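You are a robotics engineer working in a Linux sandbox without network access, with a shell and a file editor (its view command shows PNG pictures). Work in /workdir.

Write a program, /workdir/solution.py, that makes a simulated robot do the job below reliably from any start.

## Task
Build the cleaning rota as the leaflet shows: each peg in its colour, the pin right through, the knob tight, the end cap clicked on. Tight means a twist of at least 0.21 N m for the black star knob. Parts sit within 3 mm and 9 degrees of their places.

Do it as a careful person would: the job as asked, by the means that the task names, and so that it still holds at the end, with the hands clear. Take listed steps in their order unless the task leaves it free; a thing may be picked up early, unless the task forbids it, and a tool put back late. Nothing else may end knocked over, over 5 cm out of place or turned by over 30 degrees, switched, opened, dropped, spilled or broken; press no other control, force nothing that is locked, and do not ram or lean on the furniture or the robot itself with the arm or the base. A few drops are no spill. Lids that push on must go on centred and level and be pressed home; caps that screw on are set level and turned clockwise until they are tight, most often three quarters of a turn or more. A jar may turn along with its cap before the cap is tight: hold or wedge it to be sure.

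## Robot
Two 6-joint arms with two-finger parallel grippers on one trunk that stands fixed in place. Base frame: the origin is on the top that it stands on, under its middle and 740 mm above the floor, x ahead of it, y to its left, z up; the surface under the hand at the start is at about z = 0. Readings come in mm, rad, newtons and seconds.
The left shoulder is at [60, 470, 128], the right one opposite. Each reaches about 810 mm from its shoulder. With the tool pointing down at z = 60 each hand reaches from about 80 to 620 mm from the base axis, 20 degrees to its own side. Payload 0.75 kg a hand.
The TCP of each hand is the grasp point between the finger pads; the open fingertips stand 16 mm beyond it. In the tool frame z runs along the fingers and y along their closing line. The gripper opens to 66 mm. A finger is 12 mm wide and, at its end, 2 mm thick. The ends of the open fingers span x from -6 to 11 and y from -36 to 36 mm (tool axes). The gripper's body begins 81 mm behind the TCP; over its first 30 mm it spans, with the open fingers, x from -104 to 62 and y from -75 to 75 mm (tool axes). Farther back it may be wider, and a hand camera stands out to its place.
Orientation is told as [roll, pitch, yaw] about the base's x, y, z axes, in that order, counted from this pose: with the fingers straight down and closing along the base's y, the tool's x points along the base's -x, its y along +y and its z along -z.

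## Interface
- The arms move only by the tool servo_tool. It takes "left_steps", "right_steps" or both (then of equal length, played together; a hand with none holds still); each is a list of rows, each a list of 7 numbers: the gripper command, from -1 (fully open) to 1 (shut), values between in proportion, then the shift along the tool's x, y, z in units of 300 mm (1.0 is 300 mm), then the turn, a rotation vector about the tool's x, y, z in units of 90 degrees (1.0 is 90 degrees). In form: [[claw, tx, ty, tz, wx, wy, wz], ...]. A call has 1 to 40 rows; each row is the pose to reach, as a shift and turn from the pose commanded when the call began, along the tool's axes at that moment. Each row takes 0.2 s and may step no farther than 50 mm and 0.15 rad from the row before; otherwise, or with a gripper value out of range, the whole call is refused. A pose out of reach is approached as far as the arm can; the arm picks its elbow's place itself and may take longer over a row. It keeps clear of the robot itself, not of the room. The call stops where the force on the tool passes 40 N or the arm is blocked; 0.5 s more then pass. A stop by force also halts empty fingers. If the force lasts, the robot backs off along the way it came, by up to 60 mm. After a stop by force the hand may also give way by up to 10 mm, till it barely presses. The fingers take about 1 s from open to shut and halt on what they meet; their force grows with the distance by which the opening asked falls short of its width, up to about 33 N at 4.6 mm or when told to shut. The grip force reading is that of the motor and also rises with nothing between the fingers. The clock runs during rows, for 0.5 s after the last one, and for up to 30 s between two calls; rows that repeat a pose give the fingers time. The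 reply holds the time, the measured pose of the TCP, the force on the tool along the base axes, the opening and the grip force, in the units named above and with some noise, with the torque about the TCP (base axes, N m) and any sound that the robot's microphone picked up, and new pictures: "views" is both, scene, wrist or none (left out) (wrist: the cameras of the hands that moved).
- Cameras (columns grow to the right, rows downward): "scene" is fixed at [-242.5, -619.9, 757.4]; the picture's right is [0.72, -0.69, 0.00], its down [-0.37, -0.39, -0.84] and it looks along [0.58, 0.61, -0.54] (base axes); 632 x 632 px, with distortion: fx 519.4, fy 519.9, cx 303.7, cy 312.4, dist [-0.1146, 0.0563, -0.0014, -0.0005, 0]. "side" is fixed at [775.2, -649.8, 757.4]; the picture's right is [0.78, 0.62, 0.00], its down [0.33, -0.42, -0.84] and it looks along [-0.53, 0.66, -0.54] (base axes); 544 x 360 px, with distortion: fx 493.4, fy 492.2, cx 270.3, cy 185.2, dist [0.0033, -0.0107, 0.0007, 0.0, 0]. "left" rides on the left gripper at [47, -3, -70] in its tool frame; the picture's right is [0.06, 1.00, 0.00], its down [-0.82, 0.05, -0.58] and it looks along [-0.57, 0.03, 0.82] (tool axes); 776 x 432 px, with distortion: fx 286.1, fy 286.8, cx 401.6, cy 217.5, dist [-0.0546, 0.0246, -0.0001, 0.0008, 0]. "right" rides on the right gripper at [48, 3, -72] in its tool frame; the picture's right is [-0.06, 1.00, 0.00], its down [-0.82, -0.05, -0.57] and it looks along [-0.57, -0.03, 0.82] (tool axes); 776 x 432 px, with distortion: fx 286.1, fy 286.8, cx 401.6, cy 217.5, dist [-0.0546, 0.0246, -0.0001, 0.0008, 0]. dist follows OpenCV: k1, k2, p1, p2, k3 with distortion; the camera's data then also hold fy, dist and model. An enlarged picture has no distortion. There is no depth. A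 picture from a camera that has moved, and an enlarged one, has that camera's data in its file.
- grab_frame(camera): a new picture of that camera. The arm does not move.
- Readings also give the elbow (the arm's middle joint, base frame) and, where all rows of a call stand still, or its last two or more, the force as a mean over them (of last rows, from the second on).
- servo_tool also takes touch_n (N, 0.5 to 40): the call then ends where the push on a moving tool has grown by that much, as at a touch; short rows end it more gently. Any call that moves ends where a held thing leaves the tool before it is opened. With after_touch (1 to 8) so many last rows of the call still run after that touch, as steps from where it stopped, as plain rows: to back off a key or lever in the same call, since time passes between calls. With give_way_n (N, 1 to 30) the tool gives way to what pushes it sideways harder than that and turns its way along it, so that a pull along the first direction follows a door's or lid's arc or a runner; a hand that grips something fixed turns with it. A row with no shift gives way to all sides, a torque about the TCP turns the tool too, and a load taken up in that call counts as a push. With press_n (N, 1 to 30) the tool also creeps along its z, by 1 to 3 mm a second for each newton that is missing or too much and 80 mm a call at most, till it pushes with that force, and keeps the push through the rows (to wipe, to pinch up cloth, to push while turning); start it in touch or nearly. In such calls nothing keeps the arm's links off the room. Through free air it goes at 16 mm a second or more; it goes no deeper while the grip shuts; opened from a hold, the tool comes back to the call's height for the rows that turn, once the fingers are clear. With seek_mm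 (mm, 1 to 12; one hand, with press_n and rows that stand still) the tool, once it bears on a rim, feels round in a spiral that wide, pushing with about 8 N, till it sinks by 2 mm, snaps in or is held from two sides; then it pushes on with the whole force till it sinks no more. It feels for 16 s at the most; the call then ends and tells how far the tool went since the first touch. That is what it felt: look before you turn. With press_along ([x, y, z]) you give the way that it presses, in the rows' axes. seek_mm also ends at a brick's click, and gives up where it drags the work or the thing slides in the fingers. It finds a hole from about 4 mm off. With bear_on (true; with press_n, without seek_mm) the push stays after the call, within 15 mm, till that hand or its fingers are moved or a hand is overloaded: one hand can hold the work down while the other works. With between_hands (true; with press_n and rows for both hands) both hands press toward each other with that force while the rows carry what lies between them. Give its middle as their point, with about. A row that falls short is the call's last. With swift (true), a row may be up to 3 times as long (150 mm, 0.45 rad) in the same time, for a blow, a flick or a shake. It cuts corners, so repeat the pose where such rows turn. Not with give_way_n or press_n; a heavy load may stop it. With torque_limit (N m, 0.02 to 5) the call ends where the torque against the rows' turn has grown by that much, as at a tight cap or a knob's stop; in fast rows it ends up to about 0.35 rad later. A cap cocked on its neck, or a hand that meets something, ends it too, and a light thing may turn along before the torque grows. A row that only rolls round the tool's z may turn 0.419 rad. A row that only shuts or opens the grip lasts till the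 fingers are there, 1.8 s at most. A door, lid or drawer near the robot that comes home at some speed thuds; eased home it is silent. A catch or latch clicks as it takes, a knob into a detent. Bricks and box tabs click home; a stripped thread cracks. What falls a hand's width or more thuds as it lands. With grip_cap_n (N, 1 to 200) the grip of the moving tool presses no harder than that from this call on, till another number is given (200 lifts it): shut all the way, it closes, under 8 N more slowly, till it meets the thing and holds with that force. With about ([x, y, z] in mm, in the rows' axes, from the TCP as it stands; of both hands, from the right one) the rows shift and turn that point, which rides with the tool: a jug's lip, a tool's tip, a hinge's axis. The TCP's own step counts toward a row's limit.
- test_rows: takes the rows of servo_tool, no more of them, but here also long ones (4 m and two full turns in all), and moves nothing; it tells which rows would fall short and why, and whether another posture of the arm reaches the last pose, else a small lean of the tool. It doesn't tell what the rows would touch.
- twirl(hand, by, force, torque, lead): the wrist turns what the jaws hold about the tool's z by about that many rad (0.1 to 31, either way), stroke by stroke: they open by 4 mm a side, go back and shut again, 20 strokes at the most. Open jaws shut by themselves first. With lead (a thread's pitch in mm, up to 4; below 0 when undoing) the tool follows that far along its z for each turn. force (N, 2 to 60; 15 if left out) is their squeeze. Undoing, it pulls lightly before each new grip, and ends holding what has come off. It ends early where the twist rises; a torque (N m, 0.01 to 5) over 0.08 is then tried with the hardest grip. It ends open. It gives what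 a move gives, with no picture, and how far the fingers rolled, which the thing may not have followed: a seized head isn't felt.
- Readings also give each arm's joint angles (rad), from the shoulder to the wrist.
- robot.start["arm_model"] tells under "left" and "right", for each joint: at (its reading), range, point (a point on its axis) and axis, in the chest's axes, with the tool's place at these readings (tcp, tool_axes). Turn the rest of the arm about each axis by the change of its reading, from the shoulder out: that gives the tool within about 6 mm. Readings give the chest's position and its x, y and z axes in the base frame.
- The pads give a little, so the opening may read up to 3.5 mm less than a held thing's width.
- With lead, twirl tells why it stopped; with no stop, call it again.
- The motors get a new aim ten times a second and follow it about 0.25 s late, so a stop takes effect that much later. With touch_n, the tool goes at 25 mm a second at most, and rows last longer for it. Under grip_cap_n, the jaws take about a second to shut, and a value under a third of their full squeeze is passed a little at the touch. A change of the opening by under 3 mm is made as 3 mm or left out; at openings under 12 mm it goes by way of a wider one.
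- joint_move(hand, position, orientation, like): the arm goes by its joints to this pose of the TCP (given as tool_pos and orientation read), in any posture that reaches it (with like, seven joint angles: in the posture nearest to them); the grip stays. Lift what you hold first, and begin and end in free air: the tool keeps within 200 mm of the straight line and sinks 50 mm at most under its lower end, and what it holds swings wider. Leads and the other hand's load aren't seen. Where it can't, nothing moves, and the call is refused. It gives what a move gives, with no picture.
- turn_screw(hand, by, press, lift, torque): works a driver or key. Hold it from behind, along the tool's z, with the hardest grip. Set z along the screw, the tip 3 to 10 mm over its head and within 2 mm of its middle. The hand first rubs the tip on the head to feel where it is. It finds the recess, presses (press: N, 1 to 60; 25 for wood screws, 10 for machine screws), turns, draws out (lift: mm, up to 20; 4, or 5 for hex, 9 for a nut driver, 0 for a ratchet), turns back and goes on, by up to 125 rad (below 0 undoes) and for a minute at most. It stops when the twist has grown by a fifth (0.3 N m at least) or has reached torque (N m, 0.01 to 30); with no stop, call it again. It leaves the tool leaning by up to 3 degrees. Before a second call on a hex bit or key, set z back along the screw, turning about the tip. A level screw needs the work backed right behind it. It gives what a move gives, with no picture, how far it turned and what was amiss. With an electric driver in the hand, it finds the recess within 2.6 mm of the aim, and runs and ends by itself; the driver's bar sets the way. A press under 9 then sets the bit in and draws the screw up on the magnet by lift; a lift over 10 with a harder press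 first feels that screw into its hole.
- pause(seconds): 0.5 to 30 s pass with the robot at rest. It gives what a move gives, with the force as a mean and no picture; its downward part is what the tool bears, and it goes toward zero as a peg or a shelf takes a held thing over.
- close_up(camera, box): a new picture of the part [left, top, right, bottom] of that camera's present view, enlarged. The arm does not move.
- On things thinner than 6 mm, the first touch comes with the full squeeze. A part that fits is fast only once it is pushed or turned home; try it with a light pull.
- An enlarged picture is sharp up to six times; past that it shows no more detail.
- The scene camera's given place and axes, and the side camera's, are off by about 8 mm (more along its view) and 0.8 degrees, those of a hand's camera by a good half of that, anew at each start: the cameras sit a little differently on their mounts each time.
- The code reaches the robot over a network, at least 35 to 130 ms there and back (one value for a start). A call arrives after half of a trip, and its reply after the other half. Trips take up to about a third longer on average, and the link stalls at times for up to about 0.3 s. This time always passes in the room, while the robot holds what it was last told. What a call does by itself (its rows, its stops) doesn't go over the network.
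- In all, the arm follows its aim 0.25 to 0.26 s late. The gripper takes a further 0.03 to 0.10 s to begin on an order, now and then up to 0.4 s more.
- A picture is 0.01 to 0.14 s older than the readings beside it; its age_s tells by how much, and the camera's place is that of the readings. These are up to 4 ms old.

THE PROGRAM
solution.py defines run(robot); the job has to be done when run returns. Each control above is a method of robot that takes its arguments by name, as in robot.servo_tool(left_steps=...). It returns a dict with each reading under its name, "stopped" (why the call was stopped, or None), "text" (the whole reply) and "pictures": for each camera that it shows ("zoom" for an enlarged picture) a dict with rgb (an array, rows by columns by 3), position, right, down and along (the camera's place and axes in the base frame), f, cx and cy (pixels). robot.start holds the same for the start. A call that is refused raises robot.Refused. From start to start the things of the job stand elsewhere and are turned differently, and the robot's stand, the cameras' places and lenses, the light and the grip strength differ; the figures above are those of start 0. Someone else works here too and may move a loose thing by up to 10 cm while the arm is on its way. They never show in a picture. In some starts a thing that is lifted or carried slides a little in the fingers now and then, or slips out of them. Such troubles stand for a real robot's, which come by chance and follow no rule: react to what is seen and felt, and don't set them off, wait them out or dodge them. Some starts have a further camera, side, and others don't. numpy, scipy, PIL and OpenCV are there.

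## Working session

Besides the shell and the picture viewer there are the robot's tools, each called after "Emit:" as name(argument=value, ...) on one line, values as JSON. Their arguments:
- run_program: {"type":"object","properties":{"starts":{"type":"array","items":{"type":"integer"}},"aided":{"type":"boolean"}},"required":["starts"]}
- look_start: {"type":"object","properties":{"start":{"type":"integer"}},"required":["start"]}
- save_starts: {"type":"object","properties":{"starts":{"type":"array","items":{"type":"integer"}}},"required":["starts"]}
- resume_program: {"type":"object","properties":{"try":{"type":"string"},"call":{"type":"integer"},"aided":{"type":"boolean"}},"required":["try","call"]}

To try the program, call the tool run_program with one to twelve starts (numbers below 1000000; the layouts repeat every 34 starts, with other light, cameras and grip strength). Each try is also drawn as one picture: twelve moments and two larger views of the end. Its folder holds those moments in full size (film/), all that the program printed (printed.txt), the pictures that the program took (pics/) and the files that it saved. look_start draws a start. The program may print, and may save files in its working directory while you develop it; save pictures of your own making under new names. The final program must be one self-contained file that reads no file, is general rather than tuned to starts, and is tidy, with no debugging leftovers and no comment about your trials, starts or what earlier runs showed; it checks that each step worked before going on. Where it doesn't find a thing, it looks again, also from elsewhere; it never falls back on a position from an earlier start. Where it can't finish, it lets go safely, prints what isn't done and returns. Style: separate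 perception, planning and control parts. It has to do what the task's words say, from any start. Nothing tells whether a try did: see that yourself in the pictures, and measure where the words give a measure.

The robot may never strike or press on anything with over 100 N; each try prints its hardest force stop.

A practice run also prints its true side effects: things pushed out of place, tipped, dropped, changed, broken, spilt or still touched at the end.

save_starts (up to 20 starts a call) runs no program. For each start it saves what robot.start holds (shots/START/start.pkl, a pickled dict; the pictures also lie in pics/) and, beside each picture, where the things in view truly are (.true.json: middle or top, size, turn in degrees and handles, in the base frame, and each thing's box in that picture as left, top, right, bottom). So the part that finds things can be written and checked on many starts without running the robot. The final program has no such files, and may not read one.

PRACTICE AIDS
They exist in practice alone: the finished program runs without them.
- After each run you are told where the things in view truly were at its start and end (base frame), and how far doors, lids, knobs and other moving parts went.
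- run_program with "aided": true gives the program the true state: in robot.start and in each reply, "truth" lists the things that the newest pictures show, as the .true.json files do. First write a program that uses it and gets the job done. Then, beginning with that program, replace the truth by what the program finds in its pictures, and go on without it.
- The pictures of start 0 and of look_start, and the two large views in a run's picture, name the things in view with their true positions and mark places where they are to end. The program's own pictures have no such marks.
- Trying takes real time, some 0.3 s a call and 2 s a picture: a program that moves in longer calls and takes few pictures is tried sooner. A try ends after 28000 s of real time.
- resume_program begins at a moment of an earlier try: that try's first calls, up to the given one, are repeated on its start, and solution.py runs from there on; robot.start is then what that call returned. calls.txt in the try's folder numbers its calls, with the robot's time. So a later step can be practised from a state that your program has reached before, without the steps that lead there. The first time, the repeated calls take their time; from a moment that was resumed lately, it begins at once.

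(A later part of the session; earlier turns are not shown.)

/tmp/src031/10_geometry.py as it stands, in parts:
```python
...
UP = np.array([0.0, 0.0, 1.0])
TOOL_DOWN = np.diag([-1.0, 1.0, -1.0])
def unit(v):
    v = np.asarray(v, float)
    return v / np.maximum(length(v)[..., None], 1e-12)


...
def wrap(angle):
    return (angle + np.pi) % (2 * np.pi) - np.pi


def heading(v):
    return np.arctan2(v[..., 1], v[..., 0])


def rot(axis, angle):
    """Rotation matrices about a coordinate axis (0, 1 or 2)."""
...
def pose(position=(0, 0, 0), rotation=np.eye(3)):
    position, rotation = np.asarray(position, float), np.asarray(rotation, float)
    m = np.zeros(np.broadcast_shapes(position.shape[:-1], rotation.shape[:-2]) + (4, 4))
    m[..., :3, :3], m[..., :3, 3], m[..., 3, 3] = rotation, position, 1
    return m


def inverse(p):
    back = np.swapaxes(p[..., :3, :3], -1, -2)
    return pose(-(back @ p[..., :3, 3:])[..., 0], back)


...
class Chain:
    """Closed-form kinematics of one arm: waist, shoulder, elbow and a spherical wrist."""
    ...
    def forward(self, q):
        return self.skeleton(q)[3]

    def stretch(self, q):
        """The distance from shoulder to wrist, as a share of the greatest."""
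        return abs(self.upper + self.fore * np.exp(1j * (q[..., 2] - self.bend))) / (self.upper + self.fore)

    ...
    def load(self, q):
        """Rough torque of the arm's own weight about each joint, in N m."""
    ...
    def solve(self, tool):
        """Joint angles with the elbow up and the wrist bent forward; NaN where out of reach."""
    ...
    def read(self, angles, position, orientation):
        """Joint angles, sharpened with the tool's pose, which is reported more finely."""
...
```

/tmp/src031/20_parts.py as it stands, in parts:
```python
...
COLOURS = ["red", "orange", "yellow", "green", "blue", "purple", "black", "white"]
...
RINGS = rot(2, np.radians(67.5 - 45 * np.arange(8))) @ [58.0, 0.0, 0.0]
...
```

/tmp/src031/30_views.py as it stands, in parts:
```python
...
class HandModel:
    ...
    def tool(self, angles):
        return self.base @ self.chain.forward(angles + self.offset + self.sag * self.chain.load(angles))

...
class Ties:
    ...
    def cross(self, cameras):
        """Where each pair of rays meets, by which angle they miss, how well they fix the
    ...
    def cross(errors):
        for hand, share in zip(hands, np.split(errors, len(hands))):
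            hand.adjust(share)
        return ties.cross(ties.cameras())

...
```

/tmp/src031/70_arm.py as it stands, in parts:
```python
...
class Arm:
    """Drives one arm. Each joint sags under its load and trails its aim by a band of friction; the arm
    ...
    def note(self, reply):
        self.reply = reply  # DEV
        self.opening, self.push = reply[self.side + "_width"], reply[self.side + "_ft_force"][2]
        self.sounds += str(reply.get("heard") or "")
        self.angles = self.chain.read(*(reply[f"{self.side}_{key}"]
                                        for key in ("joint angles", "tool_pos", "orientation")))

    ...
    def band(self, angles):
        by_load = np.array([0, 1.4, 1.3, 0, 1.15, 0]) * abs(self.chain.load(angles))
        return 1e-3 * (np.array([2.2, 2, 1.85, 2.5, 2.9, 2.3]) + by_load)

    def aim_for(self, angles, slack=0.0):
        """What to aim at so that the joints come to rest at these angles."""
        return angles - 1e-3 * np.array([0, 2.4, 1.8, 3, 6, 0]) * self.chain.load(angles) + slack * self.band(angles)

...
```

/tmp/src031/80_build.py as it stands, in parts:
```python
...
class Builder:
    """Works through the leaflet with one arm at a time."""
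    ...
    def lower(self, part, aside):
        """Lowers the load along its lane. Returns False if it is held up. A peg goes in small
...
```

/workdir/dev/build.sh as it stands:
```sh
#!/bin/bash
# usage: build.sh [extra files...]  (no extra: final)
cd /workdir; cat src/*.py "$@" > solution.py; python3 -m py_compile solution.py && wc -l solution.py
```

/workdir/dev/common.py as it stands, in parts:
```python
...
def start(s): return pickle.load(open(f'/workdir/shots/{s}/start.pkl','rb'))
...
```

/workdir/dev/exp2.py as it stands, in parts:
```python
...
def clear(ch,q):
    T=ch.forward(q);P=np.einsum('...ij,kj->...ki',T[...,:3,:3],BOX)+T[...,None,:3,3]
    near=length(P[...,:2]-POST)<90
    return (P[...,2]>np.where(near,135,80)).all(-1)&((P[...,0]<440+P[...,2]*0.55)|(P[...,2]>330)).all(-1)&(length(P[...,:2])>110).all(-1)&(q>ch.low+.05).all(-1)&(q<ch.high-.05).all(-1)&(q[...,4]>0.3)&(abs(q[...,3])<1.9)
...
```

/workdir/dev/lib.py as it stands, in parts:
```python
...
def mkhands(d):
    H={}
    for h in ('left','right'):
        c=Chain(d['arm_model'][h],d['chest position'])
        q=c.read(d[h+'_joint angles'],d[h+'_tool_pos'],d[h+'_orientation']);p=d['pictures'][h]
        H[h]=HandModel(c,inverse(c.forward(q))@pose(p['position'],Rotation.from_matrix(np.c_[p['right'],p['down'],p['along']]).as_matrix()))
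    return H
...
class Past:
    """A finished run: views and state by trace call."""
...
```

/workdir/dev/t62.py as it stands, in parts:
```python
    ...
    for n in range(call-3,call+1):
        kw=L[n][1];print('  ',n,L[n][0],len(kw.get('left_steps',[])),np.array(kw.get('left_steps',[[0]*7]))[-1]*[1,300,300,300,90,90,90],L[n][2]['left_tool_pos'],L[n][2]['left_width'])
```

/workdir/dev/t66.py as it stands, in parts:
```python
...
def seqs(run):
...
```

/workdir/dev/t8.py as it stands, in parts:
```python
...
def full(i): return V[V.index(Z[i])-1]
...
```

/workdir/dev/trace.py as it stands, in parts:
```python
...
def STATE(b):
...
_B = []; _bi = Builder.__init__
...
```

```bash
cd /workdir/dev && awk '/PLATE/{f=1} f' ../runs/031_start2/trace.txt | grep -v "peg\|track \(spacer\|disc\|poi\|pin\|col\)" | tail -32 | cut -c1-150
```

```text
969   down 22.0 -0.00 -0.48 1.07 -0.5
970   down 19.0 0.61 1.03 -0.87 2.5
971   down 16.0 -0.29 -0.25 -0.02 3.5
973   held #373 s0.75 v0.42 [0.0 0.4 0.1 -1.3 -0.9 0.1] or #374 s0.63 v0.42 [-0.6 -0.5 -1.7 1.0 0.7 -0.1]
973    zoom #375 s0.73 v0.55 [-0.1 0 -0.1 -0.1 -0.2 0]
973   track board  #376 s0.77 v0.09 [0.1 0 0 0 0 0]
974   down 13.5 -0.18 -0.45 -1.01 -1.0
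975   down 11.8 0.85 0.31 0.87 4.1
976   down 10.9 0.61 0.11 0.92 -1.8
977   down 10.3 0.56 -0.34 -0.38 -1.7
980   held #377 s0.86 v0.42 [-0.2 -0.1 -0.3 0.1 -0.6 0.1] or #378 s0.86 v0.43 [-0.4 0 -0.2 0 -0.5 0.1]
980   track board  #379 s0.79 v0.10 [0.1 0.1 -0.1 0 0 0]
981   down 22.0 0.22 -0.42 -0.11 -2.0
982   down 19.0 -0.33 -0.28 0.72 3.9
983   down 16.0 0.23 -0.40 0.89 -1.9
985   held #380 s0.83 v0.43 [0.0 0 0 -0.2 -0.1 -0.1] or #381 s0.86 v0.42 [0.5 0.1 0.5 -0.1 -1.3 0.1]
985    zoom #382 s0.81 v0.56 [0.0 0 0 0 0 0]
985   track board  #383 s0.77 v0.09 [0.0 -0.2 0 0 0 0]
986   down 13.5 -0.96 0.25 -0.88 -1.8
987   down 11.8 0.11 -0.29 1.27 -0.9
988   down 9.0 -0.23 0.01 -0.05 8.8
989   down 7.0 -0.27 0.05 -2.01 4.4
990   more 8.7 9.5
991   down 4.5 -0.32 -0.41 -0.54 10.1
992   down 1.0 -0.39 0.25 -3.04 13.0
993   more 3.9 18.3
996   track plate  #384 s0.80 v0.49 [0.2 0.8 0.8 -0.4 -0.3 -0.1]
1005   track board  #385 s0.81 v1.13 [-0.3 0.2 0.2 0 -0.1 0]
1005   track knob  #399 s0.59 v2.01 [-0.2 0 0.4 -0.2 -0.3 0]
1005   track cap  #400 s0.82 v2.21 [0.1 0.3 -1.2 -0.2 0.5 1.0]
1005   track plate  #401 s0.76 v0.77 [4.1 0.2 1.9 -0.1 -4.8 -0.3]
1007 END cpu 120 mem 428
```

```bash
cd /workdir/dev && python3 t66.py 031_start12:10:6 031_start2:4:5 031_start17:8 031_start1:5 | cut -c1-135
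```

```text
031_start12 yellow peg band [  2.2  13.2   7.2   2.5   3.0   2.3]
414 1.1 dq [  0.0   0.0   0.0   0.0   0.0   0.0] trail [ -1.2 -15.2   8.4   0.4  -5.5   6.4] 28 0.21 -0.30 0.60 -0.8
415 0.8 dq [  1.9  -0.2   9.5  -3.2 -14.9   7.0] trail [  1.8  12.2   5.4  -3.6  -1.7   3.6] 25 -0.22 -0.10 0.19 3.0
416 0.8 dq [ -0.6   1.7   3.1  -0.3  -5.4  -0.2] trail [ -1.9  15.1   5.4   1.8  -2.1  -2.6] 22 -0.00 0.18 -1.14 4.6
419 1.5 dq [ -4.0   9.7   1.7   6.9  -0.4 -13.6] trail [ -1.1  11.7  -0.8   2.0  -5.8  -2.1] 19.5 1.19 -0.79 1.21 1.2
420 0.8 dq [  2.0   0.5   1.4   0.1 -12.6  -0.0] trail [  1.2  -1.1   5.8   0.2   0.9  -1.3] 17.8 -0.99 0.65 0.17 0.7
421 0.8 dq [ -0.1  -0.3   0.8   0.2   3.3  -0.1] trail [ -2.6   5.9   6.5  -0.2   2.2  -1.3] 16.9 -0.38 -0.20 -0.63 -0.4
422 0.8 dq [ -0.5   0.6   3.4  -0.1  -9.1  -0.2] trail [ -2.2  15.4   6.5  -0.6  -0.5  -1.1] 15 -0.74 0.72 -1.29 3.4
423 0.8 dq [ -0.8   1.9   4.8   0.3  -6.2   0.5] trail [ -0.6  16.4   5.1  -0.7   0.7  -1.3] 13 -0.30 0.60 -1.05 4.3
424 0.8 dq [  0.8   3.5   6.1  -0.2  -8.8  -0.4] trail [ -0.0  16.6   2.8  -1.1   3.3  -1.9] 10.5 -0.40 0.14 -0.23 4.4
425 0.8 dq [ -0.5   4.7   0.8   0.0  -0.3   0.6] trail [ -1.3  14.8  -1.8  -0.7   0.7  -1.7] 8.6 0.15 -0.28 0.22 1.1
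426 0.8 dq [ -0.1   5.2   0.5   0.2  -4.4  -0.1] trail [ -0.3  12.1   6.7  -1.0  -1.8  -3.1] 6.6 -0.06 -0.01 0.80 3.2
427 0.9 dq [  0.1  -0.4   1.1  -0.2  -2.0   0.1] trail [ -0.3  -4.1   9.0  -1.3  -5.6  -3.2] 4.7 -0.12 0.10 -1.03 1.3
428 0.8 dq [  0.1   2.8   7.8   0.1 -11.4   0.1] trail [ -0.6  13.8   5.0  -0.9  -0.7  -3.6] 2.7 -0.03 -0.19 0.50 1.7
429 0.8 dq [ -0.0   2.8   0.1   0.2  -0.2  -0.0] trail [ -1.0  13.5   7.5  -1.4  -5.5  -3.9] 0.8 0.08 -0.43 -0.16 3.6
031_start12 green peg band [  2.2  16.4   8.0   2.5   3.5   2.3]
293 1.2 dq [  0.0   0.0   0.0   0.0   0.0   0.0] trail [  4.6  17.1   9.9  -8.1  -6.8   7.2] 28 -0.42 0.35 -0.89 4.7
294 0.8 dq [  5.5   5.4   2.6 -11.7  -8.5   9.1] trail [  1.6  14.2  16.0  -2.0 -10.1   3.1] 25 0.54 -0.86 -0.20 3.9
295 0.8 dq [ -3.4  -1.8  25.0   8.6 -23.2  -3.6] trail [ -1.6 -15.0   1.8  -1.4   2.3  -0.6] 22 0.55 0.48 3.29 -0.8
298 1.5 dq [ -0.5  -2.2   3.1  -3.7  -4.9   1.6] trail [  3.8 -17.8   9.6  -5.3  -7.8   3.7] 19.5 -0.47 0.79 0.09 -0.6
299 0.8 dq [  2.7   0.3   9.8  -1.8 -14.0  -1.3] trail [  1.4  10.4   3.8  -1.6   0.0   1.9] 17.8 0.69 -0.12 1.08 0.7
300 0.8 dq [ -0.4   0.5  -7.3   0.3   8.6   3.8] trail [ -2.9  15.5  -4.2   1.5  -2.7   0.9] 16.9 0.55 -0.08 -1.51 -1.6
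301 0.8 dq [ -0.5  -0.3  13.6  -1.6 -17.5   1.2] trail [ -2.7  17.9   2.9   3.3   1.0  -5.0] 15 -0.05 -0.08 0.05 3.7
302 0.9 dq [ -0.2   0.7  -0.5   4.5   0.2  -1.8] trail [ -1.8  19.4  -9.9  -0.6   2.9  -4.1] 13 0.63 -0.38 -1.68 -0.1
303 0.8 dq [  0.0   4.2   1.4  -2.9  -7.0  -6.1] trail [ -1.7  18.0   9.0  -3.2  -2.6   1.6] 10.5 -0.22 -0.86 -1.64 4.3
304 0.8 dq [ -0.4   0.5   9.5  -1.1  -7.0   8.0] trail [ -1.6  19.4   3.6   2.6  -0.6  -0.6] 8.6 -0.12 0.25 -0.21 4.8
305 0.8 dq [ -0.1   6.5  -1.8   2.2   0.5  -9.0] trail [ -0.9  15.1  -1.0   1.4  -5.5   3.0] 6.6 0.22 0.43 1.42 -2.1
306 0.8 dq [  0.1  -0.7   1.2  -1.5  -2.6   8.9] trail [ -0.9 -14.1  10.6  -0.2  -8.8   0.2] 4.7 0.01 0.20 -0.71 -3.4
307 0.9 dq [  0.0   0.4   7.1  -0.8 -13.7  -0.3] trail [ -1.2  18.0   7.9   3.9  -1.6  -4.9] 2.7 -0.43 -0.69 -0.97 4.1
308 0.8 dq [ -0.3   2.4   7.3   5.3  -6.7 -11.3] trail [ -1.0  17.5   3.9  -1.0   0.8   5.7] 0.8 0.47 -0.18 0.85 2.8
031_start2 white peg band [  2.2  15.0   6.6   2.5   3.3   2.3]
234 1.3 dq [  0.0   0.0   0.0   0.0   0.0   0.0] trail [  4.1  16.3   7.8  -5.0  -6.3   2.2] 28 0.62 0.00 -0.77 2.4
235 0.8 dq [  2.3   8.7   7.3  -1.6 -11.3   7.5] trail [  3.6  12.7   5.0  -4.6  -3.2  -0.4] 25 0.20 -0.12 2.40 2.6
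236 0.8 dq [  0.1   0.2   0.0   1.5  -0.5  -0.2] trail [  0.2   1.8   1.7   0.3  -5.7   2.7] 22 0.04 -0.36 -0.23 -0.1
239 1.5 dq [  0.8   0.8   3.5   0.9 -10.6   8.0] trail [ -2.1  16.8   1.5  -0.9   0.7   3.0] 19.5 -1.09 -0.16 -0.22 3.6
240 0.8 dq [ -0.3   1.8   0.5   0.2   0.5   2.5] trail [ -2.9  18.3  -9.4  -1.1   5.9   3.8] 17.8 -0.71 -0.25 -1.06 1.8
241 0.7 dq [ -0.1   0.8  -0.4   0.8  -0.1   1.8] trail [ -3.2  19.5  -6.7  -1.2   3.5   3.8] 16.9 -0.78 -0.29 -1.55 1.4
242 0.8 dq [ -1.2   2.4   0.2   0.4  -3.5   4.6] trail [ -2.3  18.9  -1.0  -2.6   3.6   0.4] 16.3 -0.80 0.43 -0.64 2.0
031_start2 white peg band [  2.2  15.0   6.6   2.5   3.3   2.3]
246 1.3 dq [  0.0   0.0   0.0   0.0   0.0   0.0] trail [  2.6  12.4  10.3   0.9  -8.1  -2.2] 28 0.43 -0.01 0.14 2.5
247 0.8 dq [  0.9   0.0   6.0   3.1 -11.0  -1.4] trail [  3.2  12.5  11.3  -3.6  -7.1  -2.0] 25 -0.53 -0.23 -0.20 3.4
248 0.7 dq [  0.5   0.6  14.1   0.1 -12.3   2.9] trail [  1.0  17.4   1.1  -7.4   0.6   2.7] 22 0.37 -0.50 0.99 2.4
251 1.5 dq [  0.1   7.9  -4.7  -1.6   4.6  10.8] trail [  0.2  16.7 -13.0  -4.6   5.1  -0.0] 19.5 0.82 -0.38 0.57 0.0
252 0.7 dq [  0.0   3.0  -5.3   1.6  -3.0   0.1] trail [ -0.1  16.5  -8.1  -1.4  -0.3   2.3] 17.8 -0.69 0.20 -0.26 1.9
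253 0.8 dq [ -0.1   1.9   5.1  -0.3  -0.3   3.3] trail [ -0.1  16.0   0.9  -3.0   3.1   0.8] 16.9 0.54 -0.30 0.61 2.6
254 0.8 dq [  0.3   0.1  -6.6  -0.0   0.7   0.4] trail [ -0.2  13.0  -5.8  -1.6  -0.4   0.5] 16.3 -0.87 0.31 -1.24 0.9
031_start17 blue peg band [  2.2   8.4   6.5   2.5   3.0   2.3]
343 1.2 dq [  0.0   0.0   0.0   0.0   0.0   0.0] trail [  3.7 -10.4   6.9  -1.6  -6.1   0.4] 28 0.46 -0.53 0.56 -1.4
344 0.9 dq [  2.8   0.1   9.9   5.9 -17.2  -8.9] trail [  2.4  10.4   2.3   3.0  -1.0  -4.8] 25 -0.01 -0.46 -0.00 2.4
345 0.9 dq [  0.1  12.4   0.3  -0.3  -1.4  -5.9] trail [ -3.0   7.0  -2.5   7.8  -5.1  -7.1] 22 0.28 -1.18 1.11 1.9
348 1.5 dq [ -1.3   1.4   3.7  13.6 -12.3 -14.5] trail [ -5.4  11.9   3.6   6.0   0.8  -5.2] 19.5 -0.68 0.95 -1.17 3.9
349 0.8 dq [ -4.4   6.9   2.1   3.4  -1.9  -3.8] trail [ -2.0  10.0   4.1   5.6   0.9  -5.7] 17.8 0.44 0.79 -0.32 4.0
350 0.9 dq [  1.6   0.4   0.4   1.4  -1.7  -3.1] trail [  1.1  11.7   5.3   5.8  -1.4  -5.1] 16.9 -0.15 0.85 -1.07 5.0
351 0.8 dq [  0.2   2.7   1.3   1.7  -3.3  -2.2] trail [ -1.8  10.8   5.3   5.0   0.2  -3.9] 16.3 -0.19 0.93 -0.56 4.7
031_start1 green peg band [  2.2   5.1   6.7   2.5   2.9   2.3]
231 1.2 dq [  0.0   0.0   0.0   0.0   0.0   0.0] trail [  4.7   3.9   7.2   0.9  -5.5   6.6] 28 0.45 -0.04 0.06 4.2
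232 0.8 dq [  3.2   3.0  10.5   0.7 -16.0   6.4] trail [  3.9   5.6   4.4  -6.3  -4.9   4.5] 25 0.48 -0.93 0.43 4.0
233 0.8 dq [ -0.3   5.6   4.4  -0.4 -14.2  -0.6] trail [ -0.2   7.5   4.7  -7.5  -3.2  -0.9] 22 -0.57 -0.27 -0.30 4.6
236 1.4 dq [  3.0   8.2   5.8  -6.5 -13.1   0.8] trail [  4.1   8.7   3.3  -5.1   0.2   5.9] 19.5 -0.39 0.58 -0.05 5.7
237 0.8 dq [  0.2   6.1  -0.2  -0.2  -1.8   0.3] trail [  2.4   7.2   6.6   0.6  -3.9   6.1] 17.8 -0.37 0.58 -0.58 4.3
238 0.8 dq [ -0.2   1.3   3.7  -0.1  -5.4   0.1] trail [  2.3   7.8   5.4   1.0  -2.6   6.4] 16.9 -0.12 0.51 -0.26 3.5
239 0.8 dq [  0.1   5.3   4.8   0.3  -8.5   1.4] trail [  2.6   6.9   4.8   1.1  -2.4   5.3] 15 0.14 0.29 0.14 5.0
240 0.8 dq [  2.5   3.6   4.0   0.2  -7.1   3.0] trail [  0.0   7.7   5.0   1.2  -4.0  -0.2] 13 0.09 -0.30 -0.12 5.0
241 0.7 dq [  0.4   8.6   5.0  -0.1 -13.6   0.5] trail [ -3.6   5.0   5.2   1.3  -1.7  -3.5] 10.5 -0.35 -0.19 0.39 5.5
242 0.8 dq [  0.6   0.1   4.7  -0.2  -5.5  -0.4] trail [ -4.9   8.9   4.7   1.8  -4.4  -3.9] 8.6 0.12 -0.51 -0.34 4.8
243 0.8 dq [ -0.0   6.6   3.9   0.1 -10.3   0.2] trail [ -5.7   7.4   4.7   2.2  -3.2  -4.8] 6.6 -0.10 -0.42 0.03 4.9
244 0.8 dq [ -0.5   3.9   5.9  -0.3 -10.0   0.1] trail [ -6.0   8.3   2.7   2.7  -2.0  -5.7] 4.7 0.31 -0.45 0.34 4.8
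245 0.7 dq [  0.5   6.6   0.9  -0.2  -7.5  -0.4] trail [ -7.3   6.8   5.1   3.4  -2.9  -6.1] 2.7 -0.38 -0.19 -0.05 4.5
246 0.9 dq [ -0.1   1.9   5.1  -0.1  -6.9   0.1] trail [ -8.0   9.6   4.1   3.8  -4.8  -6.9] 0.8 0.20 -0.44 -0.36 4.1
```

```bash
cd /workdir/dev && cat > t71.py <<'E'
from t66 import *
np.set_printoptions(precision=2,suppress=True,linewidth=170,formatter={'float':lambda x:'%6.2f'%x})
for runs in (['030_start%d'%r for r in (1,2,4,12,27)],['031_start%d'%r for r in (1,2,4,12,17,27)]):
  X=[[] for _ in range(6)]
  for run in runs:
    for nm,c,s in seqs(run):
        s=[x for x in s if not x[3] or 'peg' not in nm or float(x[3][0])>15.5]
        if len(s)<5: continue
        A=Arm.__new__(Arm);A.chain=c
        q=np.array([x[2] for x in s]);aim=np.array([x[1] for x in s]);tr=(aim-A.aim_for(q))[1:]*1e3;dq=np.diff(q,axis=0)*1e3;band=A.band(q[-1])*1e3;da=np.diff(aim,axis=0)*1e3
        for j in range(6):
            m=(abs(dq[:,j])>1.5)&(abs(da).max(1)<60)
            if m.sum()<2: continue
            sg=np.sign(dq[m,j]);Z=np.c_[da[m],sg,tr[m,j]-sg*band[j]];Z=(Z-Z.mean(0))*np.sqrt(m.sum()/(m.sum()-1));X[j]+=list(np.c_[Z,np.full(m.sum(),c.stretch(q[-1])),abs(da[m]).max(1)])
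  for j in range(6):
    Z=np.array(X[j]);co=np.linalg.lstsq(Z[:,:7],Z[:,7],rcond=None)[0];r=Z[:,7]-Z[:,:7]@co
    print(j,len(Z),co,'sd %.2f -> %.2f'%(Z[:,7].std(),r.std()),'near %.2f far %.2f'%(r[Z[:,8]<.8].std(),r[Z[:,8]>=.8].std()),'small %.2f big %.2f'%(r[Z[:,9]<14].std(),r[Z[:,9]>=14].std()))
# what moves during the look after a glide
D=[]
for run in runs:
    P=Past(run)
    for n in range(1,len(P.L)-1):
        if P.L[n][0]=='joint_move' and P.L[n+1][1].get('views'):
            h=P.L[n][1]['hand'];c=P.H[h].chain;q=[c.read(r[h+'_joint angles'],r[h+'_tool_pos'],r[h+'_orientation']) for r in (P.L[k][2] for k in(n-1,n,n+1))];D.append(np.r_[q[1]-q[0],q[2]-q[1]]*1e3)
D=np.array(D);print('after',(D[:,6:]*np.sign(D[:,:6])).mean(0),D[:,6:].std(0))
E
python3 t71.py
```

```text
0 132 [  0.21   0.01   0.01  -0.02  -0.00  -0.00  -0.81] sd 1.51 -> 1.31 near 1.47 far 0.91 small 1.35 big 1.28
1 149 [ -0.08   0.16  -0.09   0.06  -0.03   0.06  -4.85] sd 3.39 -> 2.25 near 1.75 far 3.56 small 1.79 big 2.62
2 400 [ -0.01   0.00   0.05  -0.00   0.00  -0.02  -0.34] sd 1.88 -> 1.80 near 1.49 far 2.30 small 1.63 big 2.04
3 107 [  0.03  -0.00   0.01   0.17  -0.02  -0.06  -1.56] sd 2.01 -> 1.48 near 1.57 far 1.34 small 1.22 big 1.66
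4 429 [ -0.02  -0.01  -0.01   0.02   0.03   0.03  -0.10] sd 1.47 -> 1.43 near 1.34 far 1.59 small 1.36 big 1.53
5 242 [  0.05   0.01   0.00  -0.01  -0.01   0.17  -1.17] sd 2.09 -> 1.81 near 1.88 far 1.64 small 1.62 big 1.95
0 114 [  0.14  -0.01  -0.05  -0.06  -0.06   0.04  -1.00] sd 1.59 -> 1.16 near 1.30 far 0.56 small 1.23 big 1.01
1 372 [ -0.04   0.16   0.04  -0.05   0.04  -0.05  -3.47] sd 3.07 -> 2.64 near 1.80 far 3.81 small 2.02 big 3.67
2 500 [  0.09  -0.04   0.15   0.04  -0.02   0.03  -4.14] sd 4.12 -> 3.66 near 2.12 far 5.05 small 2.83 big 4.50
3 296 [ -0.13   0.02   0.00   0.28  -0.01  -0.02  -2.54] sd 3.32 -> 2.57 near 2.74 far 2.31 small 2.47 big 2.69
4 532 [  0.01   0.05   0.03  -0.01   0.19  -0.08  -3.33] sd 3.60 -> 3.19 near 2.36 far 4.17 small 2.81 big 3.67
5 373 [  0.08  -0.02  -0.03   0.01  -0.05   0.41  -2.89] sd 3.78 -> 2.95 near 3.32 far 2.24 small 2.95 big 2.94
after [  0.05   0.28   0.55   0.18   0.41   0.32] [  0.33   0.59   0.91   1.37   0.84   2.11]
```

```bash
cd /workdir/dev && cat > xd.py <<'E'

def _run(robot):
    b = Builder(robot); arm = b.arms[1]; c = arm.chain; rng = np.random.default_rng(0); _B.clear(); STATE(b)
    far = robot.start['left_tool_pos'][0] != 343.0
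    q0 = c.solve(pose(c.shoulder * [1, 1, 0] + rot(2, -.3) @ [560 if far else 380, 0, 150], TOOL_DOWN @ rot(1, -.2) @ rot(0, .15)))
    way = np.array([1, 1, 1, 1, -1, 1.]); out = []
    def jm(aim, like):
        t = c.forward(aim); kw = {}
        if like is not None:
            l = np.zeros(7); l[Chain.JOINTS] = like * c.sign; kw['like'] = l.tolist()
        arm.note(robot.joint_move(hand=arm.side, position=t[:3, 3].tolist(), orientation=Rotation.from_matrix(t[:3, :3] @ TOOL_DOWN).as_euler('xyz').tolist(), **kw))
    steps = rng.uniform(2, 6, (16, 6)) * 1e-3 * way * [.6, .7, 1.5, 1.5, 2, 1.5]; aims = q0 + np.cumsum(steps, 0)
    for mode in 'AABCEF':
        jm(q0 - .06 * way, q0); jm(q0, q0)
        for aim in aims:
            d = rng.normal(size=6) * 1e-3 * [.7, .7, .7, 1.5, 1.5, 1.5] * (mode == 'B') + .15 * (mode == 'F')
            jm(aim, None if mode == 'C' else aim + d); q1 = arm.angles
            if mode == 'E': jm(aim, aim)
            out.append((mode, aim, d, q1, arm.angles))
    _pk.dump(out, open('out.pkl', 'wb'))
E
cd ..; bash dev/build.sh dev/trace.py dev/xlib.py dev/xd.py
```

```text
1988 solution.py
```

Emit:
run_program(starts=[0,1])

```text
start 0: the program ran to its end; ended at 100 s after 124 calls; force stops 0; side effects: none; picture: runs/032_start0/film.png
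truly, at the start (base frame, mm): rota board middle [328.0, 367.0, 55.0], turned -89.0 degrees; flat spacer middle [160.0, -46.0, 4.0], turned -175.0 degrees; rota disc middle [236.0, 622.0, 14.0], turned -61.0 degrees; red room peg middle [321.0, 72.0, 26.0], turned -90.0 degrees; orange room peg middle [369.0, 118.0, 26.0], turned -90.0 degrees; yellow room peg middle [321.0, 164.0, 26.0], turned -90.0 degrees; green room peg middle [333.0, -40.0, 20.0], turned 119.0 degrees; blue room peg middle [369.0, 72.0, 26.0], turned -90.0 degrees; purple room peg middle [267.0, 210.0, 20.0], turned 39.0 degrees; black room peg middle [320.0, 207.0, 20.0], turned 96.0 degrees; white room peg middle [369.0, 26.0, 26.0], turned -90.0 degrees; red pointer middle [430.0, 675.0, 4.0], turned -118.0 degrees; lock pin middle [415.0, -35.0, 7.0], turned 80.0 degrees; tall collar middle [251.0, 167.0, 10.0], turned -4.0 degrees; title plate middle [430.0, 124.0, 31.0], turned -90.0 degrees; black star knob middle [226.0, 53.0, 8.0], turned 11.0 degrees
truly, at the end (base frame, mm): rota board middle [328.0, 367.0, 55.0], turned -89.0 degrees; flat spacer middle [160.0, -46.0, 4.0], turned -175.0 degrees; rota disc middle [236.0, 622.0, 14.0], turned -61.0 degrees; red room peg middle [321.0, 72.0, 26.0], turned -90.0 degrees; orange room peg middle [369.0, 118.0, 26.0], turned -90.0 degrees; yellow room peg middle [321.0, 164.0, 26.0], turned -90.0 degrees; green room peg middle [333.0, -40.0, 20.0], turned 119.0 degrees; blue room peg middle [369.0, 72.0, 26.0], turned -90.0 degrees; purple room peg middle [267.0, 210.0, 20.0], turned 39.0 degrees; black room peg middle [320.0, 207.0, 20.0], turned 96.0 degrees; white room peg middle [369.0, 26.0, 26.0], turned -90.0 degrees;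 red pointer middle [430.0, 675.0, 4.0], turned -118.0 degrees; lock pin middle [415.0, -35.0, 7.0], turned 80.0 degrees; tall collar middle [251.0, 167.0, 10.0], turned -4.0 degrees; title plate middle [430.0, 124.0, 31.0], turned -90.0 degrees; black star knob middle [226.0, 53.0, 8.0], turned 11.0 degrees

start 1: the program ran to its end; ended at 100 s after 124 calls; force stops 0; side effects: fuse panel leaflet is still touched; picture: runs/032_start1/film.png
truly, at the start (base frame, mm): rota board middle [304.0, 385.0, 55.0], turned -102.0 degrees; flat spacer middle [35.0, 247.0, 4.0], turned 137.0 degrees; rota disc middle [209.0, 649.0, 14.0], turned 149.0 degrees; red room peg middle [183.0, 61.0, 20.0], turned 174.0 degrees; orange room peg middle [369.0, 118.0, 26.0], turned -90.0 degrees; yellow room peg middle [321.0, 164.0, 26.0], turned -90.0 degrees; green room peg middle [270.0, -1.0, 20.0], turned -121.0 degrees; blue room peg middle [449.0, 75.0, 20.0], turned -31.0 degrees; purple room peg middle [321.0, 118.0, 26.0], turned -90.0 degrees; black room peg middle [369.0, 164.0, 26.0], turned -90.0 degrees; white room peg middle [419.0, -35.0, 20.0], turned 152.0 degrees; red pointer middle [400.0, 607.0, 4.0], turned -85.0 degrees; lock pin middle [594.0, -26.0, 7.0], turned -138.0 degrees; tall collar middle [546.0, 57.0, 10.0], turned 122.0 degrees; title plate middle [483.0, 159.0, 31.0], turned -83.0 degrees; black star knob middle [199.0, -8.0, 8.0], turned -156.0 degrees
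truly, at the end (base frame, mm): rota board middle [304.0, 385.0, 55.0], turned -102.0 degrees; flat spacer middle [35.0, 247.0, 4.0], turned 137.0 degrees; rota disc middle [209.0, 649.0, 14.0], turned 149.0 degrees; red room peg middle [183.0, 61.0, 20.0], turned 174.0 degrees; orange room peg middle [369.0, 118.0, 26.0], turned -90.0 degrees; yellow room peg middle [321.0, 164.0, 26.0], turned -90.0 degrees; green room peg middle [270.0, -1.0, 20.0], turned -121.0 degrees; blue room peg middle [449.0, 75.0, 20.0], turned -31.0 degrees; purple room peg middle [321.0, 118.0, 26.0], turned -90.0 degrees; black room peg middle [369.0, 164.0, 26.0], turned -90.0 degrees; white room peg middle [419.0, -35.0, 20.0], turned 152.0 degrees; red pointer middle [400.0, 607.0, 4.0], turned -85.0 degrees; lock pin middle [594.0, -26.0, 7.0], turned -138.0 degrees; tall collar middle [546.0, 57.0, 10.0], turned 122.0 degrees; title plate middle [483.0, 159.0, 31.0], turned -83.0 degrees; black star knob middle [199.0, -8.0, 8.0], turned -156.0 degrees
```

```bash
cd /workdir/dev; cat > t72.py <<'E'
from lib import *
np.set_printoptions(precision=2,suppress=True,linewidth=170,formatter={'float':lambda x:'%5.1f'%x})
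for s in (0,1):
    O=pickle.load(open(f'/workdir/runs/032_start{s}/out.pkl','rb'));c=mkhands(start(s))['left'].chain;A=Arm.__new__(Arm);A.chain=c
    T=np.array([(o[1]-A.aim_for(o[3]))*1e3 for o in O]).reshape(6,16,6);T2=np.array([(o[4]-o[3])*1e3 for o in O]).reshape(6,16,6)
    for m,t in zip('AABCEF',T): print(s,m,'mean',t.mean(0),'sd',t.std(0),'vs A',(t-T[0]).std(0))
    print('repeat',T2[4].mean(0),T2[4].std(0))
    if s==0:
        for k in range(1,16): print((O[k][1]-O[k-1][1])*1e3,T[0,k],T[1,k],T[2,k]-T[0,k])
E
python3 t72.py
```

```text
0 A mean [  1.6   9.2   7.7   3.4  -5.0   0.9] sd [  1.1   1.5   2.1   2.8   2.6   2.6] vs A [  0.0   0.0   0.0   0.0   0.0   0.0]
0 A mean [  1.4   9.8   6.3   2.5  -3.3   1.9] sd [  1.2   1.3   1.8   3.2   2.7   3.7] vs A [  1.7   1.9   2.9   4.6   3.7   4.5]
0 B mean [  1.7  10.1   6.7   1.5  -4.3   2.7] sd [  1.1   1.2   1.6   3.0   2.0   2.7] vs A [  1.5   2.0   2.3   4.1   2.8   4.5]
0 C mean [  1.4  10.1   6.4   3.5  -3.9   2.0] sd [  1.5   1.1   1.8   3.1   2.8   3.4] vs A [  2.1   1.8   2.8   4.8   4.2   5.0]
0 E mean [  1.3   9.3   6.9   3.0  -4.0   2.3] sd [  1.6   1.6   2.0   3.6   2.9   3.4] vs A [  2.2   2.5   3.4   5.0   4.3   4.9]
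0 F mean [  1.5  10.1   6.6   2.2  -4.2   2.1] sd [  1.3   1.2   1.7   3.3   2.2   2.3] vs A [  1.7   1.5   1.5   3.4   1.8   3.4]
repeat [  0.2   0.6   1.3   1.4  -1.6  -0.0] [  0.5   1.1   1.5   2.4   2.2   0.8]
[  2.7   3.4   6.3   8.6 -10.5   3.0] [  2.6   7.5  10.0  -0.3  -6.8  -1.1] [  2.1  11.3   5.5   3.2  -1.7  -0.7] [ -0.2   4.3  -5.2   5.9   4.5   5.1]
[  3.3   1.5   7.4   4.1 -10.9   6.2] [  2.6   8.8   9.2   3.5  -7.8   0.5] [  0.3  11.2   5.8   6.7  -4.6  -0.0] [ -0.7   0.6  -1.6  -5.1   1.6   3.3]
[  1.9   2.6   3.2   3.7  -9.4   6.9] [  3.6  10.0   8.9  -1.0  -4.8   5.8] [  0.8  11.3   5.4   6.0  -0.9  -1.9] [ -2.9   0.3  -2.3   3.5  -1.9  -7.6]
[  2.7   2.5   9.0   8.9  -9.5   6.9] [ -0.2   6.3  10.4   5.4  -7.8  -1.4] [  2.5  11.3   3.7   0.7   1.2   3.3] [  2.9   4.1  -3.6  -8.7   2.8   9.0]
[  2.9   2.5   3.8   7.3  -8.2   4.9] [  1.6   8.9   6.0   3.3  -4.9   3.1] [  2.5   8.4   7.2   1.5  -6.9   8.5] [ -0.4  -0.7   1.3   0.1  -0.1  -5.2]
[  2.4   3.9   8.6   5.1  -8.6   4.9] [  1.2   6.8  10.6   6.2  -8.3  -1.9] [ -0.9   8.5   6.3   2.8  -3.3  -1.7] [  0.1   2.2  -1.3  -3.8   1.5   5.0]
[  2.6   2.3   5.3   8.3  -5.8   6.7] [  2.6   9.2   7.3   2.5  -4.4   0.9] [  1.8   7.5   9.4   6.2  -5.4  -0.6] [  0.7   0.7  -1.0  -3.6   0.3   5.3]
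[  1.4   3.7   7.7   4.4 -11.0   3.4] [  0.2   9.6   9.1   6.8  -7.2  -0.9] [  1.3   9.0   9.5  -4.4  -6.0   6.6] [  0.3   1.5  -2.7  -3.5   2.7   3.1]
[  2.0   1.8   5.7   7.8  -5.8   3.3] [  1.9  10.8   4.8  -1.1  -3.1   5.9] [  0.9  10.9   4.2   2.8  -0.9  -2.2] [  0.2  -1.1   2.0   0.3  -0.1  -3.0]
[  2.2   2.0   3.5   6.5  -6.4   7.0] [  0.6  11.2   7.5   5.6  -4.5   0.7] [  1.2   9.0   8.0   3.5  -5.9   4.6] [ -1.5  -1.5  -0.7  -0.2   0.0   2.2]
[  1.7   4.0   5.2   3.6  -9.0   8.6] [  1.7   8.5   9.8   4.8  -8.4   2.7] [ -0.9   8.6   6.4   4.8  -2.6  -1.0] [ -0.0   2.2  -3.3  -7.6   6.0   1.2]
[  2.3   4.1   6.0   5.6  -9.0   9.0] [  3.2  11.1   4.4   3.6   0.2   2.1] [  1.5  10.0   9.0  -3.1  -6.6   8.3] [ -0.9  -1.0   1.2  -1.5  -3.4   0.1]
[  3.5   2.7   7.5   6.0  -8.2   7.7] [  1.8  10.4   6.2   7.4  -4.0  -1.9] [  2.6  10.5   4.7   2.4   0.3   2.9] [ -0.9  -2.3   3.2  -1.0  -4.0  -0.4]
[  2.2   3.5   7.3   8.6  -4.9   7.4] [  2.0  10.8   4.0   3.2   0.6   0.4] [  1.3  10.9   4.3   6.0   0.7   0.2] [  1.3  -0.1   1.9  -2.2  -3.6   2.9]
[  3.4   4.1   3.1   8.2 -11.8   8.7] [  1.2   9.5   5.9  -1.0  -3.9   2.3] [  4.0   8.2   6.8  -1.3  -5.3   5.9] [  0.3   3.8  -3.3   4.7   4.0  -0.7]
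1 A mean [  4.8  16.4   9.2   3.0  -4.2  -0.6] sd [  1.4   1.5   3.2   2.5   3.3   2.6] vs A [  0.0   0.0   0.0   0.0   0.0   0.0]
1 A mean [  1.9  14.1   7.4   3.6  -4.6   3.8] sd [  1.1   1.5   2.7   2.0   3.6   2.5] vs A [  1.3   2.1   4.2   3.6   5.3   3.3]
1 B mean [  2.4  14.1   7.3   2.7  -4.2   5.1] sd [  1.3   2.3   4.0   2.2   5.3   1.7] vs A [  1.8   2.8   5.1   3.4   6.3   2.7]
1 C mean [  2.0  15.5   5.5   3.4  -2.3   3.7] sd [  1.1   1.8   2.5   2.6   2.6   2.9] vs A [  1.6   1.9   4.0   2.8   3.6   3.7]
1 E mean [  2.5  15.3   6.0   2.6  -2.3   5.0] sd [  1.0   2.2   4.0   2.6   4.6   3.0] vs A [  1.3   2.3   5.9   2.7   6.0   3.8]
1 F mean [  2.2  14.7   3.8   2.8  -2.0   3.0] sd [  0.9   1.8   4.4   2.5   4.5   2.8] vs A [  1.4   2.7   6.4   2.8   6.0   3.4]
repeat [  0.2   0.7   0.8   0.3  -1.1   0.2] [  0.2   0.9   1.4   0.7   2.4   0.5]
```

```bash
cd /workdir/dev; cat > t73.py <<'E'
from lib import *
R=[]
for run in sorted(f.split('/')[-1] for p in sys.argv[1:] for f in glob.glob('/workdir/runs/'+p)):
    P=Past(run);ev=[];cur=None
    for w in P.T:
        if w[1]=='SETBACK': ev.append(None);cur=None
        elif w[1].isupper() and len(w)>4:
            if 'relay' in w: cur=None;continue
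            cur=dict(name=w[1].lower(),peg=w[2]=='PEG',downs=[]);ev.append(cur)
        elif w[1]=='down' and cur: cur['downs'].append((int(w[0]),*map(float,w[2:])))
    for a,b in zip(ev,ev[1:]):
        if not(a and b and a['peg'] and b['peg'] and a['downs'] and b['downs']): continue
        D=np.array(a['downs']);D=D[D[:,1]<15.5];n=int(D[0,0]);m=int([d for d in b['downs'] if d[1]<21][0][0])
        p,q=P.S[n]['parts'],P.S[m]['parts'];d0,d1=(inverse(x['board']['place'])@x['disc']['place'] for x in(p,q));dy=wrap(heading(d1[:3,0])-heading(d0[:3,0]))
        if run[:3]=='030' and any(e is None for e in ev[:ev.index(a)]): continue
        h=P.L[n][1].get('hand') or ('left' if 'left_steps' in P.L[n][1] else 'right');H=P.H[h];r=P.L[n][2];T=H.tool(H.chain.read(r[h+'_joint angles'],r[h+'_tool_pos'],r[h+'_orientation']))
        rad=p['disc']['place'][:3,:3]@RINGS[COLOURS.index(a['name'])]/58;tau=np.cross(UP,rad);out=unit((T[:3,3]-H.chain.shoulder)*[1,1,0]);off=-D[:,2:5]@tau
        R.append([58*dy,off.max(),off.min(),tau@out,tau@unit(T[:3,0]*[1,1,0]),tau@T[:3,1],tau@np.cross(UP,out),(d1-d0)[:3,3]@RINGS[COLOURS.index(a['name'])]/58])
R=np.array(R);R=R[abs(R[:,0])<2.2];print(len(R),'sd',R[:,0].std(),'median abs',np.median(abs(R[:,0])),np.histogram(abs(R[:,0]),[0,.1,.2,.3,.5,.8,1.2,3])[0])
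X=R[:,1:7];co=np.linalg.lstsq(X,R[:,0],rcond=None)[0];r=R[:,0]-X@co;print('max min out toolx tooly side',co,'+-',r.std()*np.sqrt(np.diag(np.linalg.inv(X.T@X))),r.std())
E
python3 t73.py '030*'; python3 t73.py '031*'; python3 t73.py '03[01]*'
```

```text
24 sd 0.4632369771437425 median abs 0.3695103614476314 [7 3 1 7 2 2 2]
max min out toolx tooly side [ 0.74  0.16 -0.02  0.12 -0.1   0.18] +- [0.46 0.41 0.2  0.19 0.16 0.19] 0.42366676281146187
40 sd 0.49241511068466026 median abs 0.2022188928570312 [15  4  5  9  4  2  1]
max min out toolx tooly side [ 0.26  0.35  0.24 -0.03 -0.3   0.15] +- [0.18 0.16 0.15 0.13 0.13 0.11] 0.3967836709450486
64 sd 0.511896456169067 median abs 0.21833210614996013 [22  7  6 16  6  4  3]
max min out toolx tooly side [ 0.41  0.2   0.18  0.07 -0.16  0.08] +- [0.18 0.17 0.13 0.12 0.12 0.1 ] 0.47461709017234827
```

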